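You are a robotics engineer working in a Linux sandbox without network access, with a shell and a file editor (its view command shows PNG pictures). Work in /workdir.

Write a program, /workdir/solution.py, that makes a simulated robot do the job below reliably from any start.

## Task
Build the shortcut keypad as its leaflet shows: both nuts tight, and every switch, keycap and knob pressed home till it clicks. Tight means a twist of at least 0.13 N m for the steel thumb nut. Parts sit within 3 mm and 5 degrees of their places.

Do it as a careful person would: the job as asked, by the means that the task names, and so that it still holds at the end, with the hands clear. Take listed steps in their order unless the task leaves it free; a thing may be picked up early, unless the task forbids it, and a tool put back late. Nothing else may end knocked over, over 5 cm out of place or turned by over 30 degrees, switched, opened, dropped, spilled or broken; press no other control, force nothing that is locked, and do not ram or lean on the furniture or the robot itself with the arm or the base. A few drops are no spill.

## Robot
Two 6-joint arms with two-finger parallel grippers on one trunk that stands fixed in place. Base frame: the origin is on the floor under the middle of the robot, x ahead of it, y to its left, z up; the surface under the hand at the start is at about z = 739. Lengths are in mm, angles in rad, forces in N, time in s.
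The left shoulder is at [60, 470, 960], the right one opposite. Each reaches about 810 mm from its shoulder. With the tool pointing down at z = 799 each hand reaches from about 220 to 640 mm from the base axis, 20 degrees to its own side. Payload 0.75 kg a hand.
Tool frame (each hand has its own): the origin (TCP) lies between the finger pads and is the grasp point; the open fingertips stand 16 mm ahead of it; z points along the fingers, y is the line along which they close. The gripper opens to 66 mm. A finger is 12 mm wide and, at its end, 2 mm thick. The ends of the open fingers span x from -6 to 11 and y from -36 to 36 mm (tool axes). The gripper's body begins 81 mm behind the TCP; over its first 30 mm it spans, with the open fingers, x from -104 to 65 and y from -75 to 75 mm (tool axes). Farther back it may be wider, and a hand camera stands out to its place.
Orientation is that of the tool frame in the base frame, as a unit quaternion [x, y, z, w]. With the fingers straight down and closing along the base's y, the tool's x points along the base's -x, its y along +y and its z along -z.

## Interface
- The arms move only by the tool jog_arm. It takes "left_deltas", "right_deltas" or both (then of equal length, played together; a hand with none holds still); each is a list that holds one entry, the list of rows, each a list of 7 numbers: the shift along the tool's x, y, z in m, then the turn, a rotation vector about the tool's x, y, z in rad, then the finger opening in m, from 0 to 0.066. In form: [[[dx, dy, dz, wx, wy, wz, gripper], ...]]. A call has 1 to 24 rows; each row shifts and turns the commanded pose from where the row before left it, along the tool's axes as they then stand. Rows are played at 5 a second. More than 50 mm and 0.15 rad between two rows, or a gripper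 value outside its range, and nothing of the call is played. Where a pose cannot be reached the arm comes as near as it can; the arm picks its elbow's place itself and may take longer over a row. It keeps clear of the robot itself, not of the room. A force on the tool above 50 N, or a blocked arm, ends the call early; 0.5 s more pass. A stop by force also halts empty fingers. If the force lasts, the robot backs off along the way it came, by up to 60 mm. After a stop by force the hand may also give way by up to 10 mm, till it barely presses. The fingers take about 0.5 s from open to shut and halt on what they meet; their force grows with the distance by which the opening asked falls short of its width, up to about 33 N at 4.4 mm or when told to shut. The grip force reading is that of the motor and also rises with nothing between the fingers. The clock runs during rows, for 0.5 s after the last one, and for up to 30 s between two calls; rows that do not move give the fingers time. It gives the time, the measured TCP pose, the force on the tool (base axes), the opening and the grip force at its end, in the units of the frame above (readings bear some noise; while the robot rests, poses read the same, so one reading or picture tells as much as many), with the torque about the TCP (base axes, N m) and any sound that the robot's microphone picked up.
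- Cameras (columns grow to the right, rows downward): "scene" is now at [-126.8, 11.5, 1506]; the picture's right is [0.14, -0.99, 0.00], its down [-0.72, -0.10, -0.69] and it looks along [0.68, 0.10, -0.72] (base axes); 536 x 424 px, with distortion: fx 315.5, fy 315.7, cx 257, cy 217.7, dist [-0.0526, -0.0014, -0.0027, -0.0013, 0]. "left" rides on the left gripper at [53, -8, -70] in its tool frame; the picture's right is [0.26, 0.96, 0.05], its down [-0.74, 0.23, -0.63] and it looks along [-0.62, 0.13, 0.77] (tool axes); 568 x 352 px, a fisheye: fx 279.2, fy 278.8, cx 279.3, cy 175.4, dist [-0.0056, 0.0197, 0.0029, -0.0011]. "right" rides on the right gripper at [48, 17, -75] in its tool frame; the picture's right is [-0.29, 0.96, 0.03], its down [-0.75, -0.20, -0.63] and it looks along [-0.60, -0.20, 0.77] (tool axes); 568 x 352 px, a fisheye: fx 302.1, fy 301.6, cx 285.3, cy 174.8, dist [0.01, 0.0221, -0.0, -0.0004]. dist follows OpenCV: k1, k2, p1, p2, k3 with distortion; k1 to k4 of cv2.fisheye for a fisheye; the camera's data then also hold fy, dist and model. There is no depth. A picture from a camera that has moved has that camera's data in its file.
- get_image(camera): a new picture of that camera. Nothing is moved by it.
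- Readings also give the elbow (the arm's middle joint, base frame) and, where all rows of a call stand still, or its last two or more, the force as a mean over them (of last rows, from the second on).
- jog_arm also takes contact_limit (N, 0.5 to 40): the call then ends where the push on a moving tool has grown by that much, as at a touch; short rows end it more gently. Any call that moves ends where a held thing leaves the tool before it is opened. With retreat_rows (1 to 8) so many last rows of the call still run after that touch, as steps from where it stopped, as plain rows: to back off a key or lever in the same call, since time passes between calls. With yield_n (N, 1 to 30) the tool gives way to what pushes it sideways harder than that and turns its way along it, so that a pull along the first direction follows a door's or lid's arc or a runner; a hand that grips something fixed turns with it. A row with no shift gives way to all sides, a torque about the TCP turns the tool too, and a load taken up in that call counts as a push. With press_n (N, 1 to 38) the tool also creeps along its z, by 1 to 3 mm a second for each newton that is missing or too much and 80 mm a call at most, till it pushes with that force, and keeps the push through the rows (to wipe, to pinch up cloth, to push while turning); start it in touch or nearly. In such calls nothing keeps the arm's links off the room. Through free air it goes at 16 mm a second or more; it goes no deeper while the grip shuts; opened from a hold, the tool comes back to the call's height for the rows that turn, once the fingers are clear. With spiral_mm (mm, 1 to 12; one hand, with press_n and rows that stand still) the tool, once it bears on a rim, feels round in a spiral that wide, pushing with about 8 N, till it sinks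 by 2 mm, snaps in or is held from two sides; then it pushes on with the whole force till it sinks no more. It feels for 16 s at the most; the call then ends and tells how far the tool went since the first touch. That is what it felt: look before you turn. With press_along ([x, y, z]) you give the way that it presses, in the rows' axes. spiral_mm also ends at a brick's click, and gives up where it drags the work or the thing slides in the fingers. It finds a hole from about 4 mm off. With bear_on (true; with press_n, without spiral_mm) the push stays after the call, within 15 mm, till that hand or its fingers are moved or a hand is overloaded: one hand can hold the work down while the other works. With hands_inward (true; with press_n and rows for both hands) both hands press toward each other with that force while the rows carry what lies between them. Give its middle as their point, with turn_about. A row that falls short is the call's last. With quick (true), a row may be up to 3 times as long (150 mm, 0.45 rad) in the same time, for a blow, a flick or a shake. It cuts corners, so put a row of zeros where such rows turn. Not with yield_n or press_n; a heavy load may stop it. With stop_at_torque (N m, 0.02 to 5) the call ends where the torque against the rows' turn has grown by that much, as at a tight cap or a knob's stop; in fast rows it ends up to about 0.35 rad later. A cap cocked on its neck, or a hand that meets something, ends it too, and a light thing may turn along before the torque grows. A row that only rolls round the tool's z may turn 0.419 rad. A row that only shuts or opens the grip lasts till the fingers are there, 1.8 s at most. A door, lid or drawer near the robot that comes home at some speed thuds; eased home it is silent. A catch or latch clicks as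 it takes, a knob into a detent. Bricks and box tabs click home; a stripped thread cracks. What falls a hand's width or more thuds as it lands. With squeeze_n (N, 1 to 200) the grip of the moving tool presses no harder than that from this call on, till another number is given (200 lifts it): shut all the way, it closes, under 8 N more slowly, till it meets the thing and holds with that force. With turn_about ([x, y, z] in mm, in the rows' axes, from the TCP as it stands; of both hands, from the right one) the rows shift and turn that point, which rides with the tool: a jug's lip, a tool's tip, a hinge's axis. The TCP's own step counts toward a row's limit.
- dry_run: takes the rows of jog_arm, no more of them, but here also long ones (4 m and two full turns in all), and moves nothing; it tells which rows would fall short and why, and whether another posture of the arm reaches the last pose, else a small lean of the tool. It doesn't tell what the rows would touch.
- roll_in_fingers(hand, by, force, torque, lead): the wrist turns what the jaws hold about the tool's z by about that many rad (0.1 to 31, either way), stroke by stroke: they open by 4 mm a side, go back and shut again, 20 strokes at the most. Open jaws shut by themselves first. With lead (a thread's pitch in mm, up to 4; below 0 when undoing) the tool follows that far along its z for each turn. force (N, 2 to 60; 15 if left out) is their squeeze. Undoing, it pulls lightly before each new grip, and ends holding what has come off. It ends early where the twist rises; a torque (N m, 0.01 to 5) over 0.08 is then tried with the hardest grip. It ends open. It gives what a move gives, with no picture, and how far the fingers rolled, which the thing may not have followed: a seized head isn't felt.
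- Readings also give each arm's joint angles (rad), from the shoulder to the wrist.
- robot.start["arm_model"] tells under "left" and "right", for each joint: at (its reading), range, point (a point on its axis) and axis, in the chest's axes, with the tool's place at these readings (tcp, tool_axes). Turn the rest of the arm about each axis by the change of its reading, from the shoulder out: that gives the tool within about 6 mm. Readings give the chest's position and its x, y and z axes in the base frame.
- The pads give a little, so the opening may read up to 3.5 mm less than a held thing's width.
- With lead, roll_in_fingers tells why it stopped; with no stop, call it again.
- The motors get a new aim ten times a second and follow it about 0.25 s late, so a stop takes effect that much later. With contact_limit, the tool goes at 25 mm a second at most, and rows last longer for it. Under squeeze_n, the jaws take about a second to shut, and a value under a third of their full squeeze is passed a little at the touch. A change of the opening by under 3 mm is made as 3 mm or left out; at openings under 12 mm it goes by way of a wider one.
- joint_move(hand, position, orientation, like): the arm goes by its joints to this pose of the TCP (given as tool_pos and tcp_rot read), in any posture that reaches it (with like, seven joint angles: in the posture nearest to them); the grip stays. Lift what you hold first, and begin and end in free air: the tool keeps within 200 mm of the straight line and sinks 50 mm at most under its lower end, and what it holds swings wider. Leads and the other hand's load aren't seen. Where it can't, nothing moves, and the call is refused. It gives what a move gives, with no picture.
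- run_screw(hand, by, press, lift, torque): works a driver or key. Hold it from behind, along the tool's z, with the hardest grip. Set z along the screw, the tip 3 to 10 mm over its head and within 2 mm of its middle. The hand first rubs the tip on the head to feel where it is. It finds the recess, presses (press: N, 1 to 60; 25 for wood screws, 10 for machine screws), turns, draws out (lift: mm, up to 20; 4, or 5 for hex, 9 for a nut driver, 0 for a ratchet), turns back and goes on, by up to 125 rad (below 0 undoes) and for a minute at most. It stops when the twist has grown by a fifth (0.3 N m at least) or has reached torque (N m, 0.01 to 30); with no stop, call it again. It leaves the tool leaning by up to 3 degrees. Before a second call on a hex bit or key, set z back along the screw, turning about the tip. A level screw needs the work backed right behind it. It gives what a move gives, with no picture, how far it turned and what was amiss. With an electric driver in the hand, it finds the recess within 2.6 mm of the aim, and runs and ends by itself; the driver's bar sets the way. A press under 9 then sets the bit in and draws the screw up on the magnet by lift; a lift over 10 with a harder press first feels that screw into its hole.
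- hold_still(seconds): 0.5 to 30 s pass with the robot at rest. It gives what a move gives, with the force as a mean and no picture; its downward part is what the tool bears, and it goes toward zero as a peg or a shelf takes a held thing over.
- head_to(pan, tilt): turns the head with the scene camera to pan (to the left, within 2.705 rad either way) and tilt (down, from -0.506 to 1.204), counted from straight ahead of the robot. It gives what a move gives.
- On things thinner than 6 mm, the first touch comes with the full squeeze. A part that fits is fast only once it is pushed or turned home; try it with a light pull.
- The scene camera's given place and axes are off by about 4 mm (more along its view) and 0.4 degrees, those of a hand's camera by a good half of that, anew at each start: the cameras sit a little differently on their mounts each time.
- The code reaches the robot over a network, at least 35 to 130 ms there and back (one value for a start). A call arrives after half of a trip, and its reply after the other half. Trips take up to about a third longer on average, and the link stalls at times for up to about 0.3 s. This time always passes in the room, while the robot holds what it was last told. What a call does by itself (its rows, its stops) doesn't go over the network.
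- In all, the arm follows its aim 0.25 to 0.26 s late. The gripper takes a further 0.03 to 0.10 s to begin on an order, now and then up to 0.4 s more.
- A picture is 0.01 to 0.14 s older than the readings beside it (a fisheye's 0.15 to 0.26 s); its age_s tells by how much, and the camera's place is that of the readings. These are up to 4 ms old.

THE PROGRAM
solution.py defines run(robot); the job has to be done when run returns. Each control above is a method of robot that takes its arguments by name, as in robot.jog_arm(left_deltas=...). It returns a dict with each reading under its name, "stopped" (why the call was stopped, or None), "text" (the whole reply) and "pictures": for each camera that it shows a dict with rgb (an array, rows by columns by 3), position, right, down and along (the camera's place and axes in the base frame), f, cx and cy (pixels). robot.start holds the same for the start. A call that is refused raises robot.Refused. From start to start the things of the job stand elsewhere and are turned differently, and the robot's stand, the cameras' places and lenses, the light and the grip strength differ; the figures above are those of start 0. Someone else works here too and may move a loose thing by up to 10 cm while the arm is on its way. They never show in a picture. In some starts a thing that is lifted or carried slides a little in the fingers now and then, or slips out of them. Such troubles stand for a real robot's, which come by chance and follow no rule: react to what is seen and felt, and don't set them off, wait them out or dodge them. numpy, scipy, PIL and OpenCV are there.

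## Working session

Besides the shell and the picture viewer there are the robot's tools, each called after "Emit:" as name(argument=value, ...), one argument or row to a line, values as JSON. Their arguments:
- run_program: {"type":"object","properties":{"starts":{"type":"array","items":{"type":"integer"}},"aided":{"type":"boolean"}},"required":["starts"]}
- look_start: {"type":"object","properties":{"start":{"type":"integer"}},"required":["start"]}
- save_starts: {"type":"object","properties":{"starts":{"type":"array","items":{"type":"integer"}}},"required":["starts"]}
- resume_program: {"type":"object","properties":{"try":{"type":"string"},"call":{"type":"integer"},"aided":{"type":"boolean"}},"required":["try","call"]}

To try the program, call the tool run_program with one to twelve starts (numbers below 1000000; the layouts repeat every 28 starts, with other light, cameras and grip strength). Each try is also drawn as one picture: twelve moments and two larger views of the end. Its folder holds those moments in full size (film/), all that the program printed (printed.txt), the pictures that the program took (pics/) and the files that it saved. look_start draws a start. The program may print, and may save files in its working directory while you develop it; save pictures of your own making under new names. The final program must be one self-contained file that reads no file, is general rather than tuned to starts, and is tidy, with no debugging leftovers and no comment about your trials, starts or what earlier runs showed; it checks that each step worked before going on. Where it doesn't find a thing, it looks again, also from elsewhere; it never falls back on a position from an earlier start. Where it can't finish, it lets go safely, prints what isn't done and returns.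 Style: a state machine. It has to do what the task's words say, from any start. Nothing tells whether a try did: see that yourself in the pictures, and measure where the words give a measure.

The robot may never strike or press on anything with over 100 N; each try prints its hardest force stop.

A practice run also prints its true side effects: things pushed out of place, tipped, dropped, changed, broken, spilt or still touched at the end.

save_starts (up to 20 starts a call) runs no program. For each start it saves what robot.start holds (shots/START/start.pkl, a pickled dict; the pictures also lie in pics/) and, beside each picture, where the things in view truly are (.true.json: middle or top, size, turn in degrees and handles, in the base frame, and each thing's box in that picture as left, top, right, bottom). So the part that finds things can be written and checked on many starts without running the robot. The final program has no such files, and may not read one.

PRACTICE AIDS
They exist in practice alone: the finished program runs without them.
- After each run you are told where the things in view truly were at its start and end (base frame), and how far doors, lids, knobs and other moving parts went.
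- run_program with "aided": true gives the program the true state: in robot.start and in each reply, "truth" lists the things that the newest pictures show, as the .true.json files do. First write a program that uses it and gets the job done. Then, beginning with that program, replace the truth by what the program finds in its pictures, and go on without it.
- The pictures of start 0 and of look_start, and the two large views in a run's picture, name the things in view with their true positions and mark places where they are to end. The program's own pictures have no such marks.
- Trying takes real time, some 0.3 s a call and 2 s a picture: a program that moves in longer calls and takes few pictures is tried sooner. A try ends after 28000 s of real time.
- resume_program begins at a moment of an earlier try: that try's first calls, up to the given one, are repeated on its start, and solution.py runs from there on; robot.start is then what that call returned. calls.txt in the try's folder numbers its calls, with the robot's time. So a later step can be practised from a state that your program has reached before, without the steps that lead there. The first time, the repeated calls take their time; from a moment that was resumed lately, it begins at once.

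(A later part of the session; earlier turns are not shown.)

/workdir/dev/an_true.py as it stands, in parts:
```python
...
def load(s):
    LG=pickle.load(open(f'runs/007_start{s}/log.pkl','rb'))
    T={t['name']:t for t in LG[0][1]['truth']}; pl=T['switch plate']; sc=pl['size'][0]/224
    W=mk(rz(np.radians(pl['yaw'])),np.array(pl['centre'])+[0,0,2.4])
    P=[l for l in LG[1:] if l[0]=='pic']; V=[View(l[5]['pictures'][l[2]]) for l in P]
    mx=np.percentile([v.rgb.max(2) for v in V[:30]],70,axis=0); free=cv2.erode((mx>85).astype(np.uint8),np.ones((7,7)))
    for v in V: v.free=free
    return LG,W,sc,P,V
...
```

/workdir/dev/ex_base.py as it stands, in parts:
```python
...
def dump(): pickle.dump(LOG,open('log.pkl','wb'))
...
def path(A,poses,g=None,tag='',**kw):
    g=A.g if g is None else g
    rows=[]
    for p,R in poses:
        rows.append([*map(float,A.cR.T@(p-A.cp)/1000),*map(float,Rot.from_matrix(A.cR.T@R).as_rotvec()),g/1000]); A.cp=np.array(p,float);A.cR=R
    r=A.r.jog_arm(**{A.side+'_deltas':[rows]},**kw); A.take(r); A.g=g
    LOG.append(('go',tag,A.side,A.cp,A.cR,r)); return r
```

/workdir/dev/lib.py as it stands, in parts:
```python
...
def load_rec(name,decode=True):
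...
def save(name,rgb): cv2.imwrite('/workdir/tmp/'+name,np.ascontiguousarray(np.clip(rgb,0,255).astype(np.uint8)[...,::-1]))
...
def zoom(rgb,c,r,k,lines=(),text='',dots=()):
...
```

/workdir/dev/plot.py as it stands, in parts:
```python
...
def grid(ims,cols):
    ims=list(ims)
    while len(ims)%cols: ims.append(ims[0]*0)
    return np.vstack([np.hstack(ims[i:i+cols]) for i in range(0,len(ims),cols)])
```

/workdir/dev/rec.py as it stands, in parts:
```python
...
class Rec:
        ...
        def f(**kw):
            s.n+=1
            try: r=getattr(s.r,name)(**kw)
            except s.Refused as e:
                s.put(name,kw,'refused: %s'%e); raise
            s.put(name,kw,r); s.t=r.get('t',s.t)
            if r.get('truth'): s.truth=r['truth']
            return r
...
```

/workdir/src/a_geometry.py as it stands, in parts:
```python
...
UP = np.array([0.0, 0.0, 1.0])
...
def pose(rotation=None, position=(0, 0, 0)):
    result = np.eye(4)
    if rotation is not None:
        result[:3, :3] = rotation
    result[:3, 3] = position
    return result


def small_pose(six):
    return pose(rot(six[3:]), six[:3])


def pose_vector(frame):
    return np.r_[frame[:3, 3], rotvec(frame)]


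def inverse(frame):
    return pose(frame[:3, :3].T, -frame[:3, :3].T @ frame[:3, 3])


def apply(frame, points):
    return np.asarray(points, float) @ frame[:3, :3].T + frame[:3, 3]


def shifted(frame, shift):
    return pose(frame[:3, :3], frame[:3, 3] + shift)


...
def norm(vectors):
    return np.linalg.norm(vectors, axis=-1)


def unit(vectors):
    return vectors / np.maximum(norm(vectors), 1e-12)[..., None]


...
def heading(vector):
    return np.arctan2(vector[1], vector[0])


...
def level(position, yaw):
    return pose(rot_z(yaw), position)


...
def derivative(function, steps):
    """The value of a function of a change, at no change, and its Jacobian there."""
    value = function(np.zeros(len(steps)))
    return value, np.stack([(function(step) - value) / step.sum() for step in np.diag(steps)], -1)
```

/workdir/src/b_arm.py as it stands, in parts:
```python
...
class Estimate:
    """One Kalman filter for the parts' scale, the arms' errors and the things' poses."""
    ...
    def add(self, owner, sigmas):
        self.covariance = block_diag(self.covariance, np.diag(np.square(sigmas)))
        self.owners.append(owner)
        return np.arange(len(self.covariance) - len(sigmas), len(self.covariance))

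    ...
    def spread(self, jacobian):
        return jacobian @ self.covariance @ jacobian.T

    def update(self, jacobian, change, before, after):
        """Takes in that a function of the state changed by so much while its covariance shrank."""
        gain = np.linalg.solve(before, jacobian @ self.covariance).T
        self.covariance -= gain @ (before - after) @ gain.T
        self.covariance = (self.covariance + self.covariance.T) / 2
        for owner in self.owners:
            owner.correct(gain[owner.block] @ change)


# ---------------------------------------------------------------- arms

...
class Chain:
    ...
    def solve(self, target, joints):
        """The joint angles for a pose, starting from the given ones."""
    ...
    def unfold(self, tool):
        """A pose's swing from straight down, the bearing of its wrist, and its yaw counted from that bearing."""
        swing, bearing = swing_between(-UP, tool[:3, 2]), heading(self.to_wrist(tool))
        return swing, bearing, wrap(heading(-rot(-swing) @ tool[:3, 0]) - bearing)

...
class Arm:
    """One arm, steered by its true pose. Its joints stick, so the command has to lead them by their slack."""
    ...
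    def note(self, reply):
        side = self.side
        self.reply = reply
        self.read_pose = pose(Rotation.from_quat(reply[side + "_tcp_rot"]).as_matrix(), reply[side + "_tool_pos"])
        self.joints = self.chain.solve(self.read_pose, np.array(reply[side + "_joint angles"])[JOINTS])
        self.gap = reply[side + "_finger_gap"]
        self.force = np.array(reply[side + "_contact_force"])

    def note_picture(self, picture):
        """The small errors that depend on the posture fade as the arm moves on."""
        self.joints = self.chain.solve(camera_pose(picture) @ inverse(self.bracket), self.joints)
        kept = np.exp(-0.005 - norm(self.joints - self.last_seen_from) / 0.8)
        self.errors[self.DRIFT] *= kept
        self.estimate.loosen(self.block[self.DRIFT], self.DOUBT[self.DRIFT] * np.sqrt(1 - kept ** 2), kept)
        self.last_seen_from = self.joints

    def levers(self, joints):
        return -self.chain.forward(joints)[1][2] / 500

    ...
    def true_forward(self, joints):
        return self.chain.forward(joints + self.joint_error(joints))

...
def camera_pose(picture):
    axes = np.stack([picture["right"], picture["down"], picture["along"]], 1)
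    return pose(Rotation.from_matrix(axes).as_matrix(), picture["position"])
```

View /workdir/tmp/m.png

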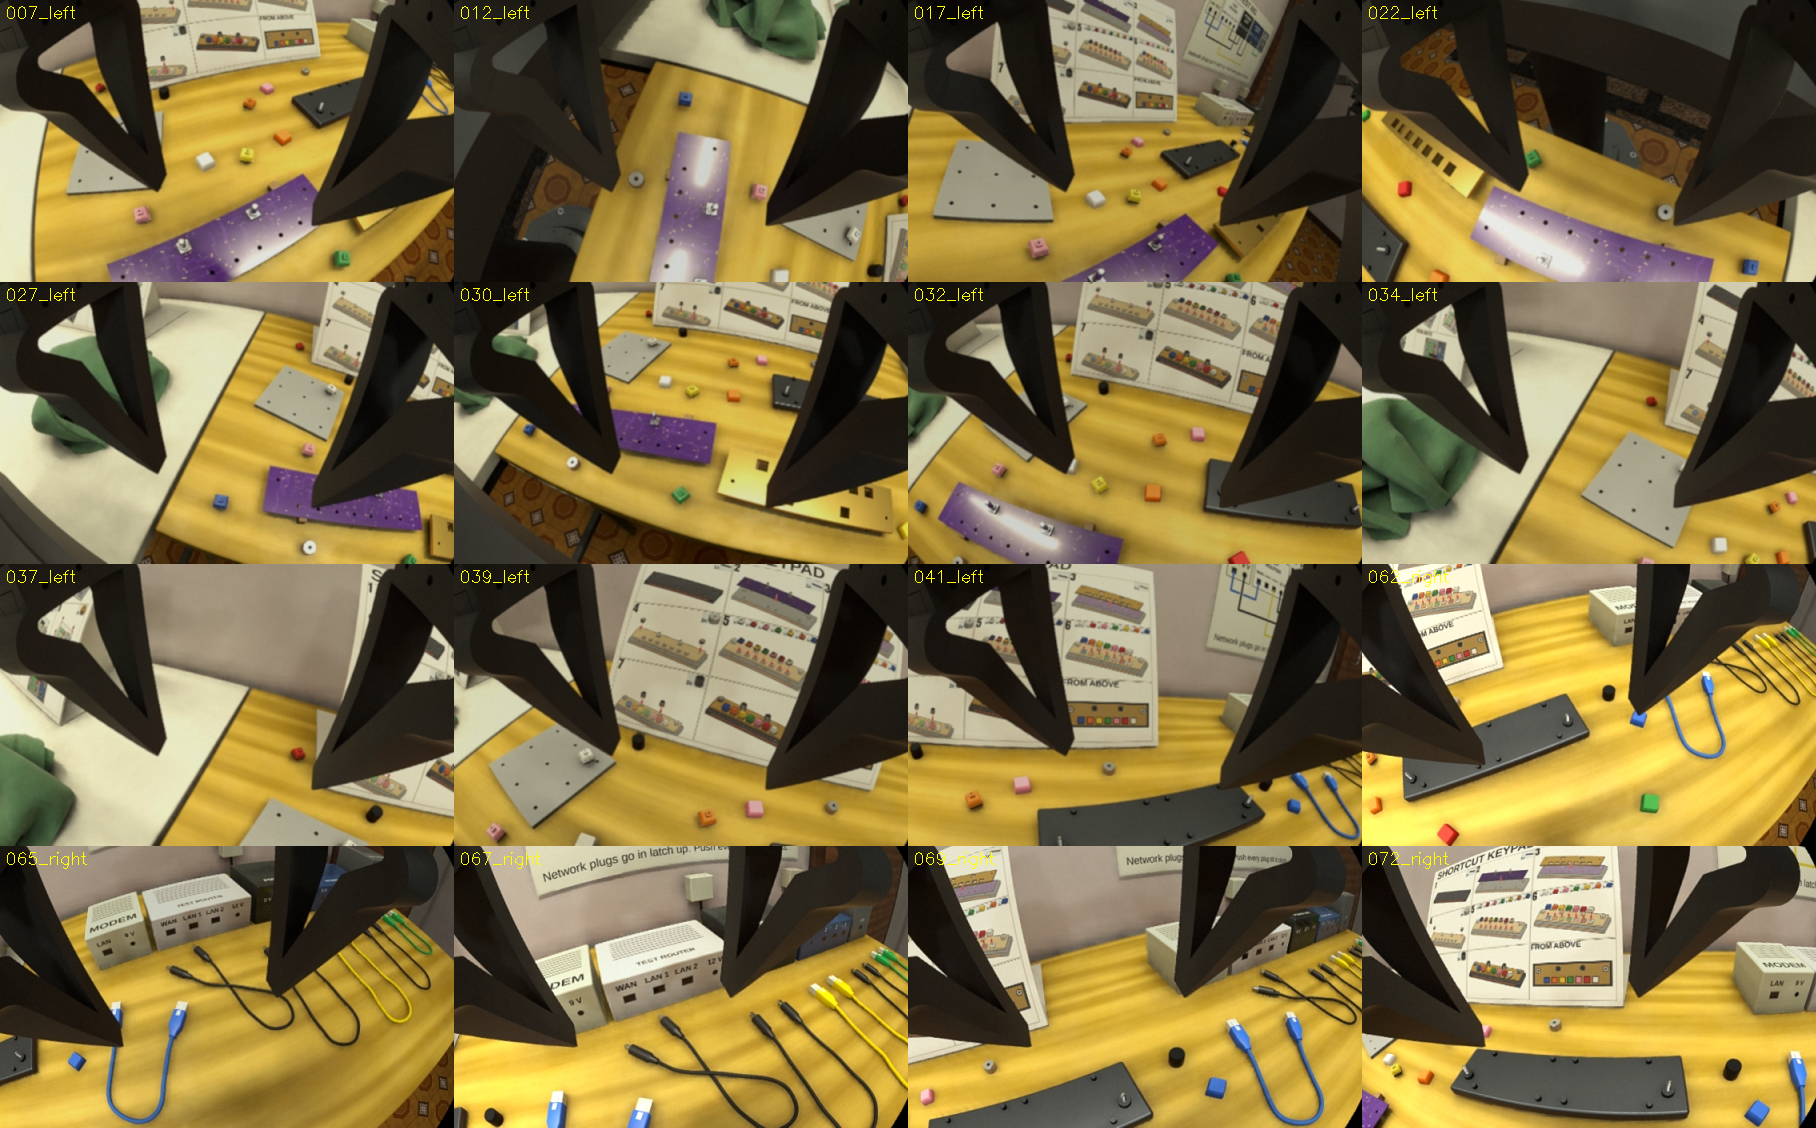

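```bash
cd /workdir && cat > src/c_shapes.py <<'E'
# ---------------------------------------------------------------- shapes

class Shape:
    """Points along a thing's edges, with the two faces that meet there, and the convex solids that can hide them."""

    def __init__(self, points, tangents, faces, solids=()):
        self.points, self.tangents, self.faces, self.solids = points, tangents, faces, list(solids)

    def moved(self, frame):
        turn, shift = frame[:3, :3].T, frame[:3, 3]
        return Shape(self.points @ turn + shift, self.tangents @ turn, self.faces @ turn,
                     [planes @ np.linalg.inv(frame) for planes in self.solids])

    def at(self, *position):
        return self.moved(pose(position=position))

    def hides(self, points, eye, margin=-0.08):
        hidden = np.zeros(len(points), bool)
        for planes in self.solids:
            here = points @ planes[:, :3].T + planes[:, 3] - margin
            rise = planes[:, :3] @ eye + planes[:, 3] - margin - here
            crossing = -here / np.where(np.abs(rise) < 1e-9, 1e-9, rise)
            hidden |= np.where(rise <= -1e-9, crossing, 0).max(1, initial=0) < np.where(rise > -1e-9, crossing, 1).min(1)
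        return hidden

    def seen_from(self, eye):
        """The points and tangents of the outlines and creases that show from there."""
        facing = np.einsum("nfk,nk->nf", self.faces, unit(eye - self.points))
        crease = np.einsum("nk,nk->n", self.faces[:, 0], self.faces[:, 1])
        shown = (facing.max(1) > 0) & ((facing.min(1) <= 0) | (crease > 0.999) | (crease < 0.75) & (facing.min(1) > 0.15))
        shown[shown] = ~self.hides(self.points[shown], eye)
        return self.points[shown], self.tangents[shown]


def union(*shapes):
    return Shape(*(np.concatenate([getattr(shape, name) for shape in shapes]) for name in ("points", "tangents", "faces")),
                 [solid for shape in shapes for solid in shape.solids])


def edges(starts, ends, faces, step, solids=()):
    counts = np.maximum(1, np.round(norm(ends - starts) / step)).astype(int)
    edge = np.repeat(np.arange(len(counts)), counts)
    share = np.concatenate([(np.arange(count) + 0.5) / count for count in counts])[:, None]
    return Shape(starts[edge] + share * (ends - starts)[edge], unit(ends - starts)[edge], faces[edge], solids)


def solid(*rings, step=1.2):
    """The convex solid over outlines that are stacked from the bottom up."""
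    rings = np.array(rings, float)
    onward = np.roll(rings, -1, 1)
    sides = unit(np.cross(onward[1:] - rings[1:] + onward[:-1] - rings[:-1], rings[1:] - rings[:-1]))
    lid = np.broadcast_to(UP, sides[:1].shape)
    stack = np.concatenate([-lid, sides, lid])
    faces = np.concatenate([np.stack([stack[:-1], stack[1:]], 2), np.stack([np.roll(sides, 1, 1), sides], 2)])
    planes = np.concatenate([sides, -(sides * rings[:-1]).sum(2, keepdims=True)], 2).reshape(-1, 4)
    planes = np.vstack([planes, [0, 0, -1, rings[0, 0, 2]], [0, 0, 1, -rings[-1, 0, 2]]])
    return edges(np.concatenate([rings, rings[:-1]]).reshape(-1, 3), np.concatenate([onward, rings[1:]]).reshape(-1, 3),
                 faces.reshape(-1, 2, 3), step, [planes])


def mark(ring, step=1.2):
    """The rim of a hole or of a print on a top face."""
    return edges(ring, np.roll(ring, -1, 0), np.broadcast_to(UP, (len(ring), 2, 3)), step)


def oblong(length, width, z, x=0.0, y=0.0):
    return np.array([[1, -1, 0], [1, 1, 0], [-1, 1, 0], [-1, -1, 0]]) * [length / 2, width / 2, 0] + [x, y, z]


def square(width, z, x=0.0, y=0.0):
    return oblong(width, width, z, x, y)


def circle(diameter, z, x=0.0, y=0.0, corners=12):
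    angles = np.arange(corners) * 2 * np.pi / corners
    return np.stack([np.cos(angles), np.sin(angles), 0 * angles], 1) * diameter / 2 / np.cos(np.pi / corners) + [x, y, z]


def cylinder(diameter, bottom, top, x=0.0, y=0.0, corners=12, step=2.5):
    return solid(circle(diameter, bottom, x, y, corners), circle(diameter, top, x, y, corners), step=step)


E
cat > src/e_vision.py <<'E'
# ---------------------------------------------------------------- vision

class View:
    """A picture, with the pose of its camera and the pixels that the hand leaves clear."""

    def __init__(self, picture, arm=None):
        self.lens, self.arm = picture, arm
        self.image = cv2.GaussianBlur(picture["rgb"].astype(np.float32), (0, 0), 0.7)
        self.clear = np.ones(self.image.shape[:2], np.uint8)
        if arm:
            self.joints, self.gap = arm.joints, arm.gap
            self.clear = cv2.circle(0 * self.clear, (round(picture["cx"]), round(picture["cy"])),
                                    round(1.08 * picture["f"]), 1, -1)

    @property
    def camera(self):
        return self.arm.true_forward(self.joints)[0] @ self.arm.mount if self.arm else camera_pose(self.lens)

    def pixels(self, points):
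        """Where points in the camera's frame show."""
        lens, k = self.lens, self.lens["dist"]
        x, y, z = np.moveaxis(points, -1, 0)
        if lens["model"] == "fisheye":
            radius = np.hypot(x, y) + 1e-12
            angle = np.minimum(np.arctan2(radius, z), 1.7)
            gain = angle * np.polyval([*k[3::-1], 1], angle ** 2) / radius
            u, v = x * gain, y * gain
        else:
            x, y = x / z, y / z
            r2 = x * x + y * y
            gain = np.polyval([k[4], k[1], k[0], 1], r2)
            u = x * gain + 2 * k[2] * x * y + k[3] * (r2 + 2 * x * x)
            v = y * gain + 2 * k[3] * x * y + k[2] * (r2 + 2 * y * y)
        return np.stack([lens["f"] * u + lens["cx"], lens["fy"] * v + lens["cy"]], -1)

    def colours(self, pixels):
        return cv2.remap(self.image, pixels.astype(np.float32), None, cv2.INTER_LINEAR)

    def shows(self, pixels):
        return cv2.remap(self.clear, pixels.astype(np.float32), None, cv2.INTER_NEAREST)

    def flatten(self, plane, half, cell):
        """The picture, and what of it is clear, laid on the xy plane of a pose in the camera's frame."""
        y, x = np.mgrid[-half[1]:half[1] + 1, -half[0]:half[0] + 1] * cell
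        pixels = self.pixels(apply(plane, np.stack([x, y, 0 * x], -1)))
        return self.colours(pixels), self.shows(pixels)


def edge_directions(image, clear, faint=5.0):
    """At each pixel the doubled angle of the colour gradient, as a vector that is 1 long on a plain edge."""
    dx, dy = cv2.Sobel(image, -1, 1, 0) / 8, cv2.Sobel(image, -1, 0, 1) / 8
    xx, yy, xy = (np.einsum("ijk,ijk->ij", a, b) for a, b in ((dx, dx), (dy, dy), (dx, dy)))
    weight = cv2.erode(clear, np.ones((3, 3))) / (xx + yy + faint ** 2)
    return cv2.GaussianBlur(np.dstack([xx - yy, 2 * xy]) * weight[..., None], (0, 0), 0.8)


def edge_template(shape, eye, height, cell):
    """A shape's visible edges as they fall on the level plane at that height: their cells and doubled angles."""
    points, tangents = shape.seen_from(eye)
    flat, onward = ((eye + (p - eye) * (height - eye[2]) / (p[:, 2:] - eye[2]))[:, :2] for p in (points, points + tangents))
    angle = 2 * heading((onward - flat).T)
    return np.round(flat / cell).astype(int), -np.stack([np.cos(angle), np.sin(angle)], 1)


def search(view, shape, guess, radius, cell, yaws, sizes=(1.0,)):
    """The pose near the guess, both in the camera's frame, at which the shape's edges match best, and the score."""
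    eye, height = inverse(guess)[:3, 3], np.median(shape.points[:, 2])
    changes = [level((eye[2] - height) * (1 - 1 / size) * unit(eye) / unit(eye)[2], yaw) for size in sizes for yaw in yaws]
    templates = [edge_template(shape.moved(change), eye, height, cell) for change in changes]
    half = np.max([np.abs(cells).max(0) for cells, _ in templates], 0)
    steps = int(radius / cell) + 1
    directions = edge_directions(*view.flatten(guess @ pose(position=UP * height), half + steps, cell))
    best = (-1.0, guess)
    for change, (cells, angles) in zip(changes, templates):
        template = np.zeros((*(2 * half[::-1] + 1), 2), np.float32)
        np.add.at(template, tuple((cells + half).T[::-1]), angles / len(cells))
        _, score, _, place = cv2.minMaxLoc(cv2.matchTemplate(directions, template, cv2.TM_CCORR))
        if score > best[0]:
            best = (score, guess @ shifted(change, np.r_[np.subtract(place, steps) * cell, 0]))
    return best


def nearest_edges(view, pixels, along, reach):
    """For each pixel the best edge across its line: the shift to it, how plain it is, and whether all is in view."""
    across = along[:, ::-1] * [1, -1]
    shifts = np.arange(-reach - 1, reach + 1.01, 0.5)
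    line = pixels[:, None] + shifts[:, None] * across[:, None]
    profile = sum(view.colours(line + side * along[:, None]) for side in (-1, 0, 1)) / 3
    slope, shifts = norm(profile[:, 2:] - profile[:, :-2]), shifts[2:-2]
    before, here, after = slope[:, :-2], slope[:, 1:-1], slope[:, 2:]
    merit = ((here >= before) & (here > after)) * np.sqrt(here) * np.exp(-0.6 * (shifts / reach) ** 2)
    best = (np.arange(len(pixels)), merit.argmax(1))
    fraction = 0.25 * (before - after)[best] / np.minimum((before - 2 * here + after)[best], -1e-6)
    plain = (merit[best] > 0) * here[best] ** 2 / (here[best] ** 2 + 6.0 ** 2)
    return across, shifts[best[1]] + fraction * (plain > 0), plain, view.shows(line).min(1) > 0


class Fit:
    """A shape's pose in the camera's frame, drawn onto the picture's edges against a prior."""

    STEPS = np.array([0.01, 0.01, 0.01, 1e-4, 1e-4, 1e-4])

    def __init__(self, view, shape, start, prior, covariance, reaches=(5, 3, 2, 2)):
        stiffness = np.linalg.inv(covariance)
        self.change, self.covariance = pose_vector(inverse(prior) @ start), covariance
        self.pose, self.support, self.in_view = start, 0.0, 0.0
        for reach in reaches:
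            points, tangents = shape.seen_from(inverse(self.pose)[:3, 3])
            pixels = view.pixels(apply(self.pose, points))
            along = unit(view.pixels(apply(self.pose, points + 0.2 * tangents)) - pixels)
            across, shifts, plain, shown = nearest_edges(view, pixels, along, reach)
            self.in_view = shown.mean()
            if shown.sum() < 10:
                self.support = 0.0
                return
            worth = plain * shown * min(1.0, 40 / shown.sum()) / 0.5 ** 2

            def misses(step):
                moved = view.pixels(apply(prior @ small_pose(self.change + step), points))
                return ((moved - pixels) * across).sum(1) - shifts

            for _ in range(3):
                miss, jacobian = derivative(misses, self.STEPS)
                weighted = jacobian.T * worth / (1 + (miss / (0.3 * reach)) ** 2) ** 2
                self.covariance = np.linalg.inv(weighted @ jacobian + stiffness)
                self.change = self.change - self.covariance @ (weighted @ miss + stiffness @ self.change)
            self.pose = prior @ small_pose(self.change)
        self.points, self.hits = points[shown], (plain * np.exp(-0.5 * (misses(0) / 0.7) ** 2))[shown]
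        self.support = self.hits.mean()


E
cat > dev/shapes0.py <<'E'
def plate_shape(L=224,W=58,T=5,p=24,ky=-16,kh=14,ex=36,ey=16,eh=13,sx=100,sy=12,sd=4.2):
    return union(solid(oblong(L,W,0),oblong(L,W,T),step=5),*[mark(square(kh,T,(i-3)*p,ky),3.5) for i in range(7)],*[mark(square(eh,T,s*ex,ey),3.5) for s in (-1,1)],*[mark(circle(sd,T,s*sx,sy,8),3) for s in (-1,1)])
def pcb_shape(L=224,W=58,T=1.6,p=24,ky=-16,kd=4.2,ex=36,ey=16,eb=12,ez=6,bd=8,bz=9,shd=6,shz=21,sx=100,sy=12,sd=4.2):
    enc=union(solid(square(eb,T),square(eb,ez),step=4),cylinder(shd,bz,shz,corners=10,step=3),cylinder(bd,ez,bz,corners=10,step=4))
    return union(solid(oblong(L,W,0),oblong(L,W,T),step=4),*[mark(circle(kd,T,(i-3)*p,ky,8),3) for i in range(7)],*[enc.at(s*ex,ey,0) for s in (-1,1)],*[mark(circle(sd,T,s*sx,sy,8),3) for s in (-1,1)])
def base_shape(L=236,W=68,T=10,sx=100,sy=12,cd=12,cz=14,sd=4,sz=30,px1=12,px2=84,py1=-24,py2=24,pd=5,ol=200,oz1=3,oz2=7):
    return union(solid(oblong(L,W,0),oblong(L,W,T),step=5),*[union(cylinder(cd,T,cz,s*sx,sy,step=5),cylinder(sd,cz,sz,s*sx,sy,8,step=4)) for s in (-1,1)])
E
cat > dev/off.py <<'E'
# offline helpers: load src, replay a recording
import sys; sys.path.insert(0,'/workdir/dev')
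from lib import *
import time
for _f in sorted(glob.glob('/workdir/src/*.py')): exec(compile(open(_f).read(),_f,'exec'))
np.set_printoptions(precision=2,suppress=True,linewidth=220)
class Fake:
    def __init__(s,start): s.start=start
def truth_of(rec):
    T={}
    for n,kw,r in rec:
        if isinstance(r,dict):
            for t in r.get('truth') or []: T[(t['name'],tuple(t['centre']))]=t
    return list(T.values())
def true_pose(t): return level([*t['centre'][:2],t['foot_top_z'][0]],np.radians(t['yaw']))
def pics(rec):
    gap={}
    for i,(n,kw,r) in enumerate(rec):
        if not isinstance(r,dict): continue
        for s in ('left','right'): gap[s]=r.get(s+'_finger_gap',gap.get(s))
        if 'left_tool_pos' in r: last=r
        if n=='get_image': yield i,kw['camera'],r['pictures'][kw['camera']],last
def overlay(view,shape,rel,k=1.5,box=None,text='',fit=None,size=None):
    P,t=shape.seen_from(inverse(rel)[:3,3]); uv=view.pixels(apply(rel,P))
    if box is None: c,r=(284,176),(284,176)
    else:
        c=(uv.min(0)+uv.max(0))/2; r=(uv.max(0)-uv.min(0)).max()/2*box; k=size/2/r+1e-9
    dots=[(uv,(0,255,255))]
    if fit is not None and fit.support>0:
        u=view.pixels(apply(rel,fit.points)); dots=[(u[fit.hits>0.4],(0,255,0)),(u[fit.hits<=0.4],(255,0,0))]
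    return zoom(view.lens['rgb'],c,r,k,text=text,dots=dots)
E
cat > tmp/a.py <<'E'
exec(open('dev/off.py').read())
# finger masks from many views
out={}
ims=[]
for s in (0,3,5,12,20,24):
    rec=load_rec(f'013_start{s}')
    for side in ('left','right'):
        P=[p for i,c,p,l in pics(rec) if c==side]
        st=np.array([p['rgb'].max(2) for p in P]); mx=np.percentile(st,80,axis=0)
        m=(mx<95).astype(np.uint8); mean=np.mean([p['rgb'] for p in P],0)
        out[s,side]=(m,mean.astype(np.uint8))
        im=(255*(mean/255)**0.6); im[cv2.morphologyEx(m,cv2.MORPH_GRADIENT,np.ones((2,2)))>0]=(0,255,0); ims.append(cv2.resize(im[::-1,::-1],None,fx=.8,fy=.8,interpolation=cv2.INTER_AREA))
pickle.dump(out,open('tmp/fmask.pkl','wb'))
save('m.png',np.vstack([np.hstack(ims[i:i+4]) for i in range(0,12,4)]))
E
python3 tmp/a.py; cat dev/plot.py | grep def
```

```text
def plot(series,w=500,h=260,title='',dots=False):
def grid(ims,cols):
```

View /workdir/tmp/m.png

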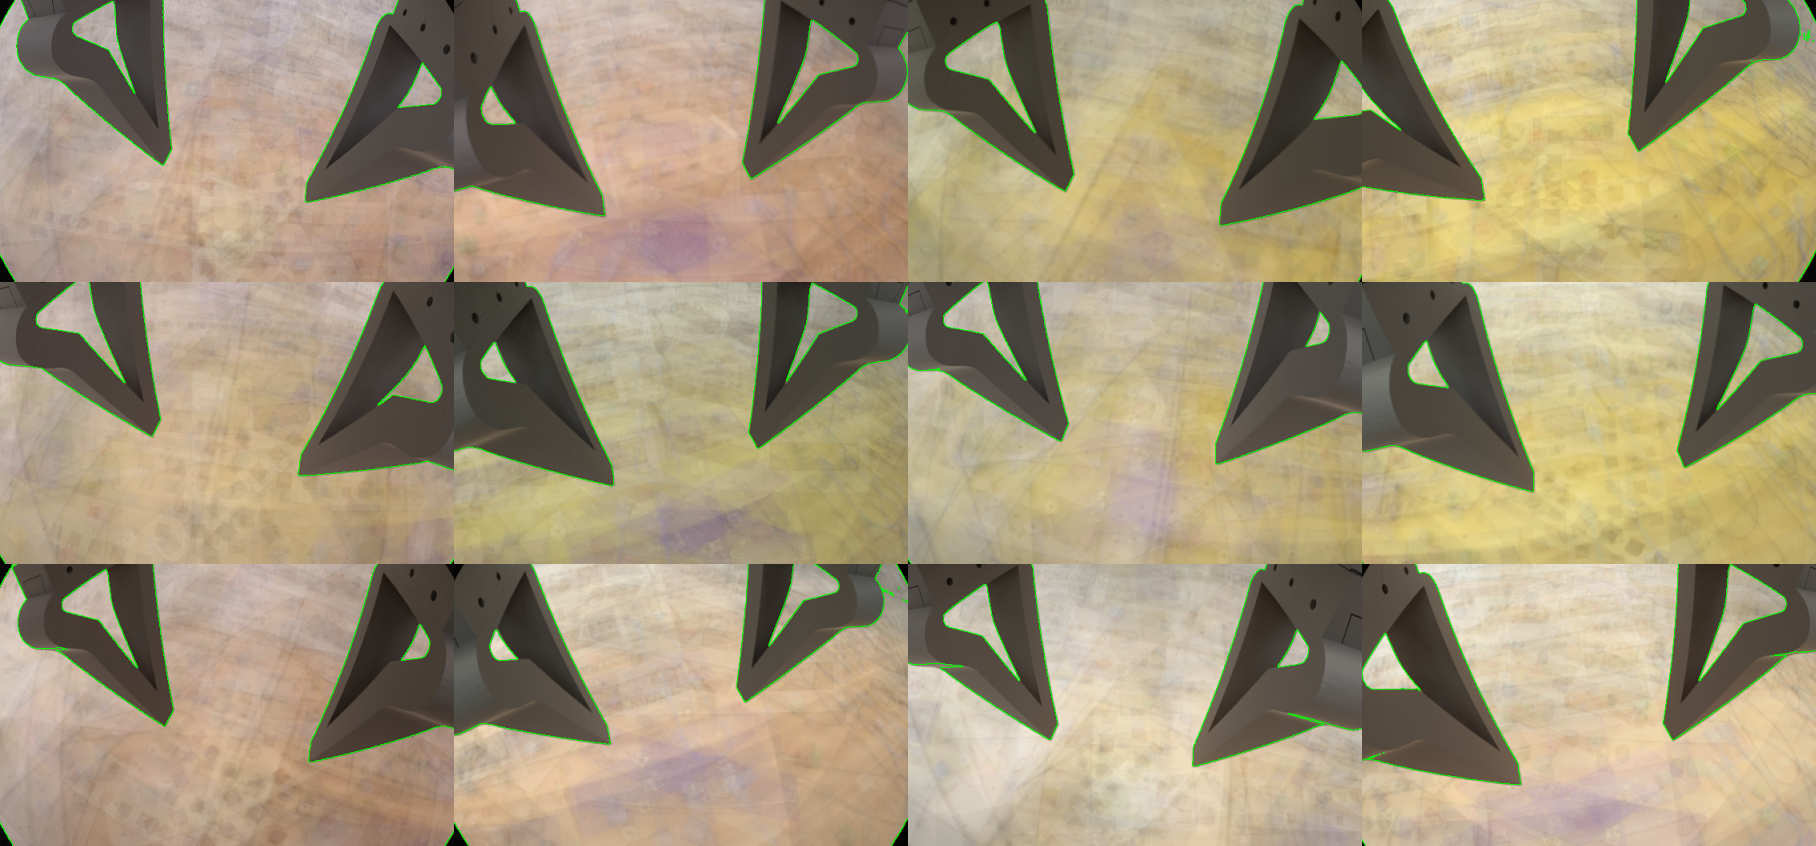

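```bash
cd /workdir && python3 - <<'E'
s=open('src/b_arm.py').read()
i=s.index("    def update(self, jacobian"); j=s.index("# ---------------------------------------------------------------- arms")
s=s[:i]+'''    def update(self, jacobian, missing, before, after):
        """Brings a function of the state to a measured value, as its covariance shrinks from before to after."""
        gain = np.linalg.solve(before, jacobian @ self.covariance).T
        self.covariance -= gain @ (before - after) @ gain.T
        self.covariance = (self.covariance + self.covariance.T) / 2
        for _ in range(2):
            change = gain @ missing()
            for owner in self.owners:
                owner.correct(change[owner.block])


'''+s[j:]
open('src/b_arm.py','w').write(s)
E
cat > src/f_things.py <<'E'
# ---------------------------------------------------------------- things

class Thing:
    """A rigid thing whose pose is estimated: in the base frame or, while a hand holds it, in that tool's frame."""

    MODEL_ERROR = np.array([0.08, 0.08, 0.2, 0.002, 0.002, 0.001])

    def __init__(self, shape, frame, estimate, doubt, holder=None):
        self.shape, self.frame, self.estimate, self.holder = shape, frame, estimate, holder
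        self.block = estimate.add(self, doubt)

    def correct(self, change):
        self.frame = self.frame @ small_pose(change)

    @property
    def pose(self):
        return self.holder.tool @ self.frame if self.holder else self.frame

    def in_camera(self, view):
        """The pose in the camera's frame, in the units of the shape."""
        seen = inverse(view.arm.mount if self.holder else view.camera) @ self.frame
        return pose(seen[:3, :3], seen[:3, 3] / self.estimate.scale)

    def sensitivity(self, view):
        """How that pose changes with the estimate."""
        arm, estimate, seen = view.arm, self.estimate, self.in_camera(view)
        turn, place = seen[:3, :3].T, seen[:3, 3]
        by_camera = -np.block([[turn / estimate.scale, turn @ np.cross(place, np.eye(3))], [np.zeros((3, 3)), turn]])
        jacobian = np.zeros((6, len(estimate.covariance)))
        jacobian[:, self.block] = np.diag([1 / estimate.scale] * 3 + [1] * 3)
        jacobian[:3, estimate.block[0]] = -turn @ place
        jacobian[:, arm.block[arm.MOUNT]] = by_camera
        if not self.holder:
            tool, motion = arm.true_forward(view.joints)
            camera = tool @ arm.mount
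            motion[:3] += np.cross(motion[3:].T, camera[:3, 3] - tool[:3, 3]).T
            by_joints = by_camera @ np.kron(np.eye(2), camera[:3, :3].T) @ motion
            jacobian[:, arm.block[:18]] = np.hstack([by_joints, by_joints * arm.levers(view.joints), by_joints])
        return jacobian

    def fit(self, view):
        """Looks for the thing as far round its expected place as the doubt about it goes."""
        expected = self.in_camera(view)
        prior = self.estimate.spread(self.sensitivity(view)) + np.diag(self.MODEL_ERROR ** 2)
        doubt, distance, extent = np.sqrt(np.diag(prior)), norm(expected[:3, 3]), norm(self.shape.points[:, :2]).max()
        cell, start = max(distance / view.lens["f"], extent / 120), expected
        if view.shows(view.pixels(apply(expected, self.shape.points))[None]).mean() > 0.2:
            yaws = spaced(min(3 * doubt[5], 0.3), 2.5 * cell / extent)
            sizes = 1 + spaced(min(2 * doubt[2] / distance, 0.15), 4 * cell / extent)
            start = search(view, self.shape, expected, min(2 + 3 * norm(doubt[:3]), 70), cell, yaws, sizes)[1]
        fit = Fit(view, self.shape, start, expected, prior, (9, 6, 4, 3, 2, 2) if doubt[3:5].max() > 0.015 else (4, 3, 2, 2))
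        fit.prior, fit.surprise = prior, np.sqrt(fit.change @ np.linalg.solve(prior, fit.change))
        return fit

    def accept(self, view, fit):
        self.estimate.update(self.sensitivity(view), lambda: pose_vector(inverse(self.in_camera(view)) @ fit.pose),
                             fit.prior, fit.covariance)


def spaced(limit, step):
    return np.arange(-round(limit / step), round(limit / step) + 1) * step


E
cat > dev/cal13.py <<'E'
exec(open('/workdir/dev/off.py').read()); exec(open('/workdir/dev/shapes0.py').read())
FM=pickle.load(open('/workdir/tmp/fmask.pkl','rb'))
def calib(s,verbose=False,shapes=None,truthful=False):
    rec=load_rec(f'013_start{s}'); T={t['name']:t for t in truth_of(rec)}
    est=Estimate(); arms={k:Arm(Fake(rec[0][2]),k,est) for k in ('left','right')}
    rng=np.random.default_rng(s); th={}
    shapes=shapes or [base_shape(),pcb_shape(),plate_shape()]
    for n,sh,tl in zip(('keypad base','keypad circuit board','switch plate'),shapes,(1e-4,0.04,0.04)):
        th[n]=Thing(sh,true_pose(T[n])@small_pose(rng.normal(size=6)*[4,4,5,0,0,0.02]),est,[10,10,10,tl,tl,0.04])
    V=[]; ims=[]
    for i,c,p,last in pics(rec):
        if c=='scene': continue
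        a=arms[c]; a.note(last); a.note_picture(p); v=View(p,a); v.clear&=1-cv2.dilate(FM[s,c][0],np.ones((7,7))); v.i=i
        o=[]
        for n,t in sorted(th.items(),key=lambda x:norm(x[1].in_camera(v)[:3,3])):
            if norm(t.in_camera(v)[:3,3])>400: continue
            t0=time.time(); f=t.fit(v); ok=f.support>0.45 and f.in_view>0.4 and f.surprise<6
            if f.in_view>0.4:
                o.append('%s s%.2f v%.2f m%.1f %dms%s'%(n.split()[-1],f.support,f.in_view,f.surprise,(time.time()-t0)*1000,'' if ok else ' REJ'))
                if verbose: ims.append(overlay(v,t.shape,f.pose,0.8,text=f'{i} '+o[-1],fit=f))
            if ok: t.accept(v,f)
        v.drift=a.errors[a.DRIFT].copy(); V.append(v)
        if verbose: print(i,c,' | '.join(o))
    print('start',s,'scale %.4f'%est.scale,T['keypad base']['size'][0]/236)
    for n,t in th.items(): print('  ',n,pose_vector(inverse(true_pose(T[n]))@t.frame)*[1,1,1,57,57,57],np.sqrt(np.diag(est.covariance))[t.block]*[1,1,1,57,57,57])
    for a in arms.values(): print('  ',a.side,(a.errors*np.r_[[1000]*18,1,1,1,[1000]*3]).round(1))
    return rec,est,arms,th,V,ims
if __name__=='__main__':
    for s in map(int,sys.argv[2:]):
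        r=calib(s,int(sys.argv[1]))
        if r[-1]: save('m.png',grid(r[-1][:16],4))
E
python3 dev/cal13.py 1 0
```

```text
7 left plate s0.93 v0.81 m1.4 797ms | base s0.70 v1.00 m1.7 221ms
9 left plate s0.88 v0.98 m1.3 36ms
11 left plate s0.92 v0.80 m0.4 11ms
13 left plate s0.97 v0.82 m0.6 11ms
15 left plate s0.94 v0.78 m1.7 14ms
17 left plate s0.81 v0.79 m0.7 11ms | base s0.72 v0.59 m1.0 17ms
19 left plate s0.96 v0.99 m0.8 11ms | board s0.80 v0.85 m1.0 101ms
21 left plate s0.91 v0.73 m0.2 11ms | board s0.80 v0.67 m0.5 12ms
23 left 
25 left plate s0.87 v0.55 m0.9 11ms
27 left plate s0.83 v1.00 m1.0 11ms | board s0.80 v1.00 m0.9 13ms | base s0.68 v0.96 m0.9 11ms
29 left 
31 left 
33 left base s0.64 v0.62 m0.8 12ms
35 left base s0.70 v0.76 m1.0 12ms
38 right board s0.71 v0.71 m1.1 661ms | base s0.63 v1.00 m1.2 17ms
40 right board s0.71 v0.69 m1.6 20ms
42 right board s0.69 v0.85 m1.4 19ms
44 right board s0.70 v0.72 m0.7 13ms
46 right board s0.69 v0.95 m0.6 13ms
48 right 
50 right board s0.72 v0.68 m0.2 13ms
52 right board s0.68 v0.84 m0.7 13ms
54 right 
56 right 
58 right 
60 right base s0.49 v0.88 m1.8 13ms
start 0 scale 0.9629 0.9576271186440678
   keypad base [ 2.79  5.15  0.5  -0.   -0.   -0.25] [0.91 0.73 1.66 0.01 0.01 0.11]
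   keypad circuit board [ 1.6   5.03 -2.8   0.93 -0.19 -0.2 ] [0.85 0.68 1.54 0.23 0.13 0.09]
   switch plate [ 1.97  5.47 -1.78  0.11 -0.08 -0.39] [0.77 0.59 1.37 0.2  0.12 0.09]
   left [  7.   -1.2  12.6 -13.5 -47.6 -50.1   0.   -3.5  -0.8   2.6   1.3   0.   -0.2   0.   -0.3  -0.5  -0.4  -0.1   0.3   0.7  -1.4  -1.9   2.7   2.8]
   right [  1.4   2.2   6.6 -17.1 -30.2 -34.8   0.   -2.1   0.5  -5.8   3.6   0.   -0.1  -0.1   0.1  -0.2   0.4  -0.   -0.2  -0.6  -4.4  -3.3  -2.7  -2.5]
```

View /workdir/tmp/m.png

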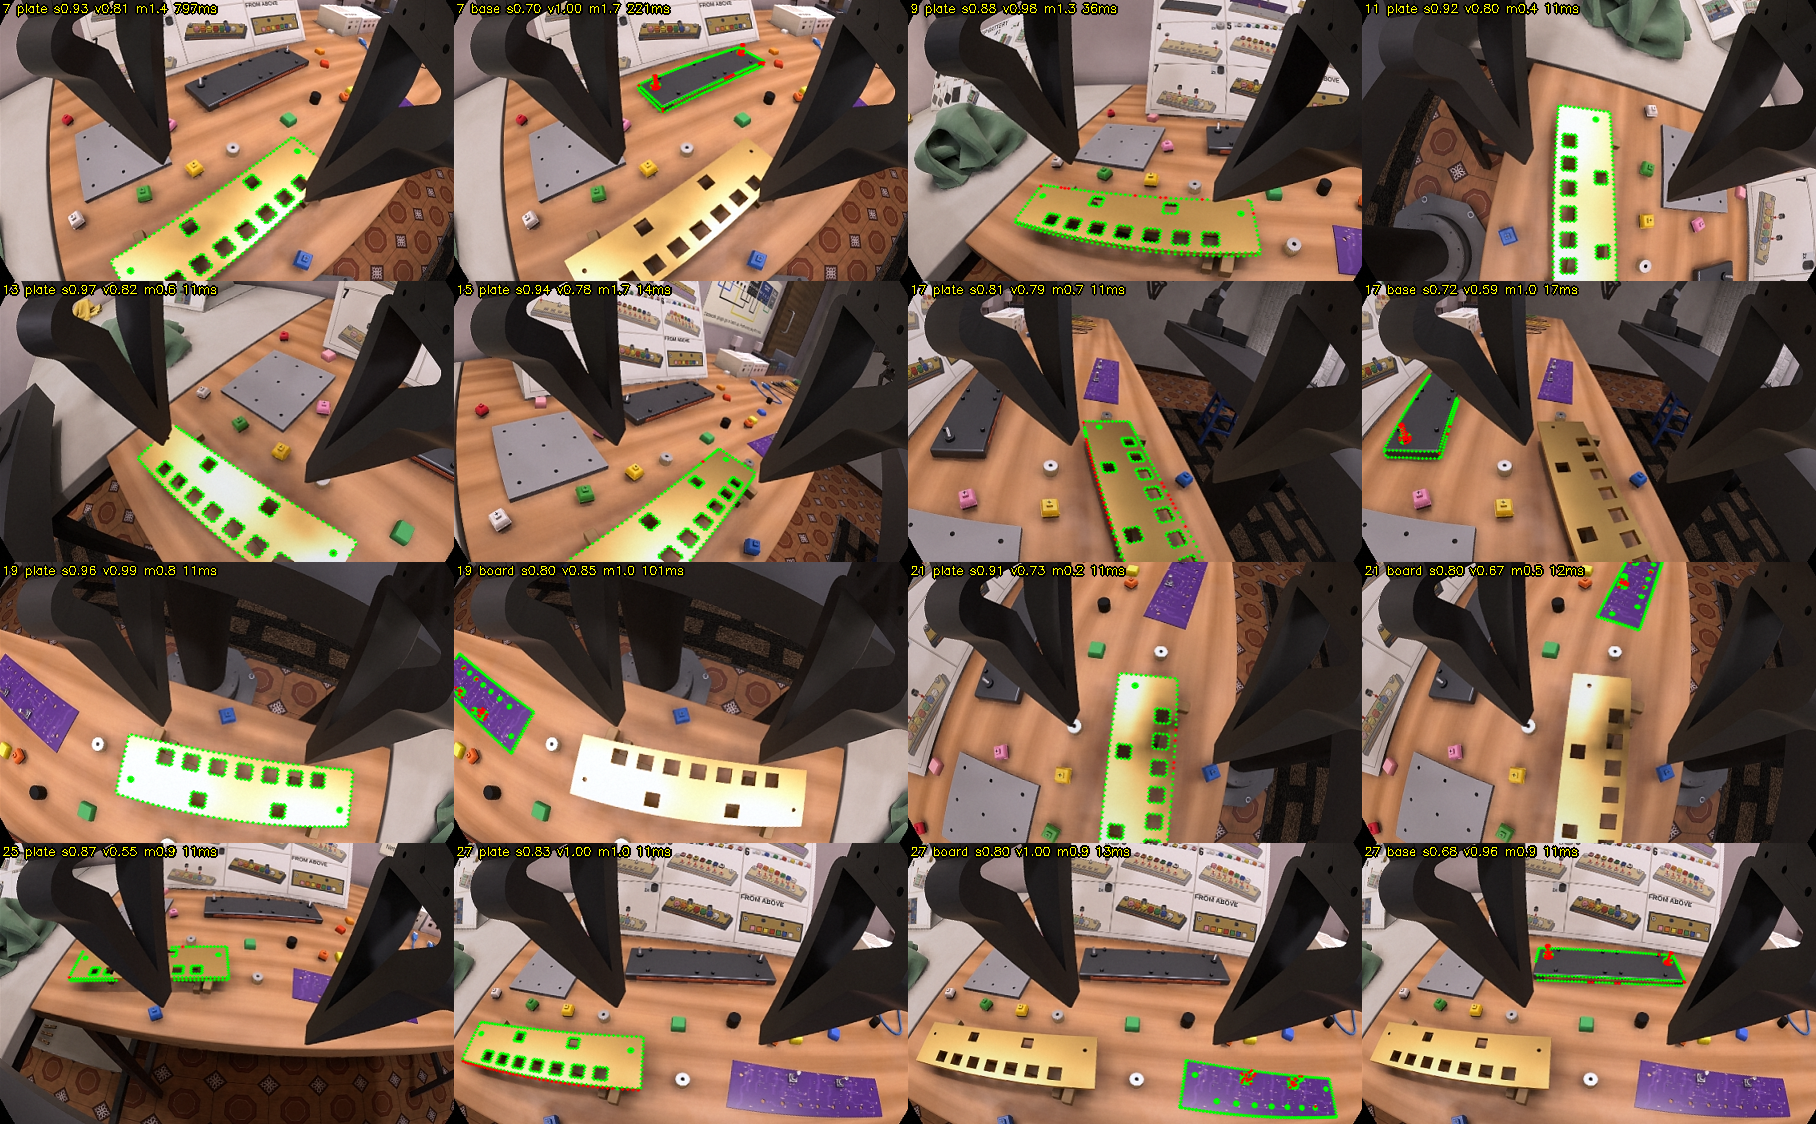

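```bash
cd /workdir && cat > dev/geo.py <<'E'
exec(open('/workdir/dev/cal13.py').read().split("if __name__")[0])
import inspect
def defaults(f): return {k:v.default for k,v in inspect.signature(f).parameters.items()}
def fit_dims(fn,obs,free,par=None,iters=5,reach=(4,3,3,2,2,2,2)):
    """obs: list of [view, rel, priorcov, priorpose]"""
    par={**defaults(fn),**(par or {})}
    for it in range(iters):
        sh=fn(**par); dP=[]
        for k in free:
            for h in (1e-4,-1e-4):
                s2=fn(**{**par,k:par[k]+h})
                if len(s2.points)==len(sh.points): break
            dP.append((s2.points-sh.points)/h)
        ish=Shape(sh.points,np.arange(len(sh.points)),sh.faces,sh.solids)
        A=np.eye(len(free))*0.3; b=np.zeros(len(free)); sup=[]
        for o in obs:
            v,rel,cov,pr=o; f=Fit(v,sh,rel,pr,cov,(3,2)); o[1]=rel=f.pose; sup.append(f.support)
            P,idx=ish.seen_from(inverse(rel)[:3,3]); px=v.pixels(apply(rel,P)); al=unit(v.pixels(apply(rel,P+0.2*sh.tangents[idx]))-px)
            R=reach[min(it,len(reach)-1)]
            ac,d,pl,shown=nearest_edges(v,px,al,R); w=pl*shown/(1+(d/(0.4*R))**2)**2*4
            J=derivative(lambda s:((v.pixels(apply(rel@small_pose(s),P))-px)*ac).sum(1),Fit.STEPS)[1]
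            G=np.stack([((v.pixels(apply(rel,P+0.01*q[idx]))-px)*ac).sum(1)/0.01 for q in dP],1)
            M=np.linalg.solve((J.T*w)@J+np.linalg.inv(cov)*4,(J.T*w)@G)
            A+=(G.T*w)@G-(G.T*w)@J@M; b+=(G.T*w)@d
        x=np.linalg.solve(A,b)
        for k,e in zip(free,x): par[k]+=1.2*e
    sd=np.sqrt(np.diag(np.linalg.inv(A)))
    print(len(obs),'views support %.2f'%np.mean(sup),' '.join('%s=%.2f(%.2f)'%(k,par[k],e) for k,e in zip(free,sd)))
    return par
def more_views(arms,est,th):
    a=arms['left']; V=[]
    LG=pickle.load(open('/workdir/runs/006_start0/log.pkl','rb'))
    for l in LG[1:]:
        for r in l:
            if isinstance(r,dict) and 'left' in r.get('pictures',{}):
                p=r['pictures']['left']
                if 'rgb' not in p: p['rgb']=cv2.imdecode(p['png'],1)
                T=camera_pose(p)@inverse(a.bracket); _,be,ro=a.chain.unfold(T); a.joints=np.array([-be,0.3,1.5,0,1.3,ro])
                a.note_picture(p); v=View(p,a); v.clear&=1-cv2.dilate(FM[0,'left'][0],np.ones((7,7))); v.i=100+len(V); V.append(v)
                for t in th.values():
                    f=t.fit(v)
                    if f.support>0.5 and f.in_view>0.3 and f.surprise<5: t.accept(v,f)
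    return V
E
cat > tmp/a.py <<'E'
exec(open('dev/geo.py').read())
rec,est,arms,th,V,_=calib(0); V+=more_views(arms,est,th); print(len(V),est.scale)
t=th['keypad base']; ims=[]
L=sorted([(norm(t.in_camera(v)[:3,3]),v.i,v) for v in V if t.fit(v).in_view>0.4])[:4]
for d,i,v in L:
    f=t.fit(v); im,_=v.flatten(f.pose@pose(position=[0,0,10]),(500,170),0.25); im=(255*(im/255)**0.6).astype(np.uint8)[::-1].copy()
    for x in range(-120,121,10): cv2.line(im,(500+4*x,0),(500+4*x,8 if x%50 else 340),(0,255,255),1)
    for y in range(-40,41,10): cv2.line(im,(0,170+4*y),(1000 if y%20==0 else 8,170+4*y),(0,255,255),1)
    print(i,inverse(f.pose)[:3,3]); ims.append(im)
save('m.png',np.vstack(ims[:3]))
E
python3 tmp/a.py
```

```text
start 0 scale 0.9629 0.9576271186440678
   keypad base [ 2.79  5.15  0.5  -0.   -0.   -0.25] [0.91 0.73 1.66 0.01 0.01 0.11]
   keypad circuit board [ 1.6   5.03 -2.8   0.93 -0.19 -0.2 ] [0.85 0.68 1.54 0.23 0.13 0.09]
   switch plate [ 1.97  5.47 -1.78  0.11 -0.08 -0.39] [0.77 0.59 1.37 0.2  0.12 0.09]
   left [  7.   -1.2  12.6 -13.5 -47.6 -50.1   0.   -3.5  -0.8   2.6   1.3   0.   -0.2   0.   -0.3  -0.5  -0.4  -0.1   0.3   0.7  -1.4  -1.9   2.7   2.8]
   right [  1.4   2.2   6.6 -17.1 -30.2 -34.8   0.   -2.1   0.5  -5.8   3.6   0.   -0.1  -0.1   0.1  -0.2   0.4  -0.   -0.2  -0.6  -4.4  -3.3  -2.7  -2.5]
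45 0.9592503374404644
110 [-101.49  -54.37  139.68]
107 [ -57.57 -172.17   89.5 ]
109 [-161.8   -81.04  105.03]
33 [-51.72 -99.9  198.42]
```

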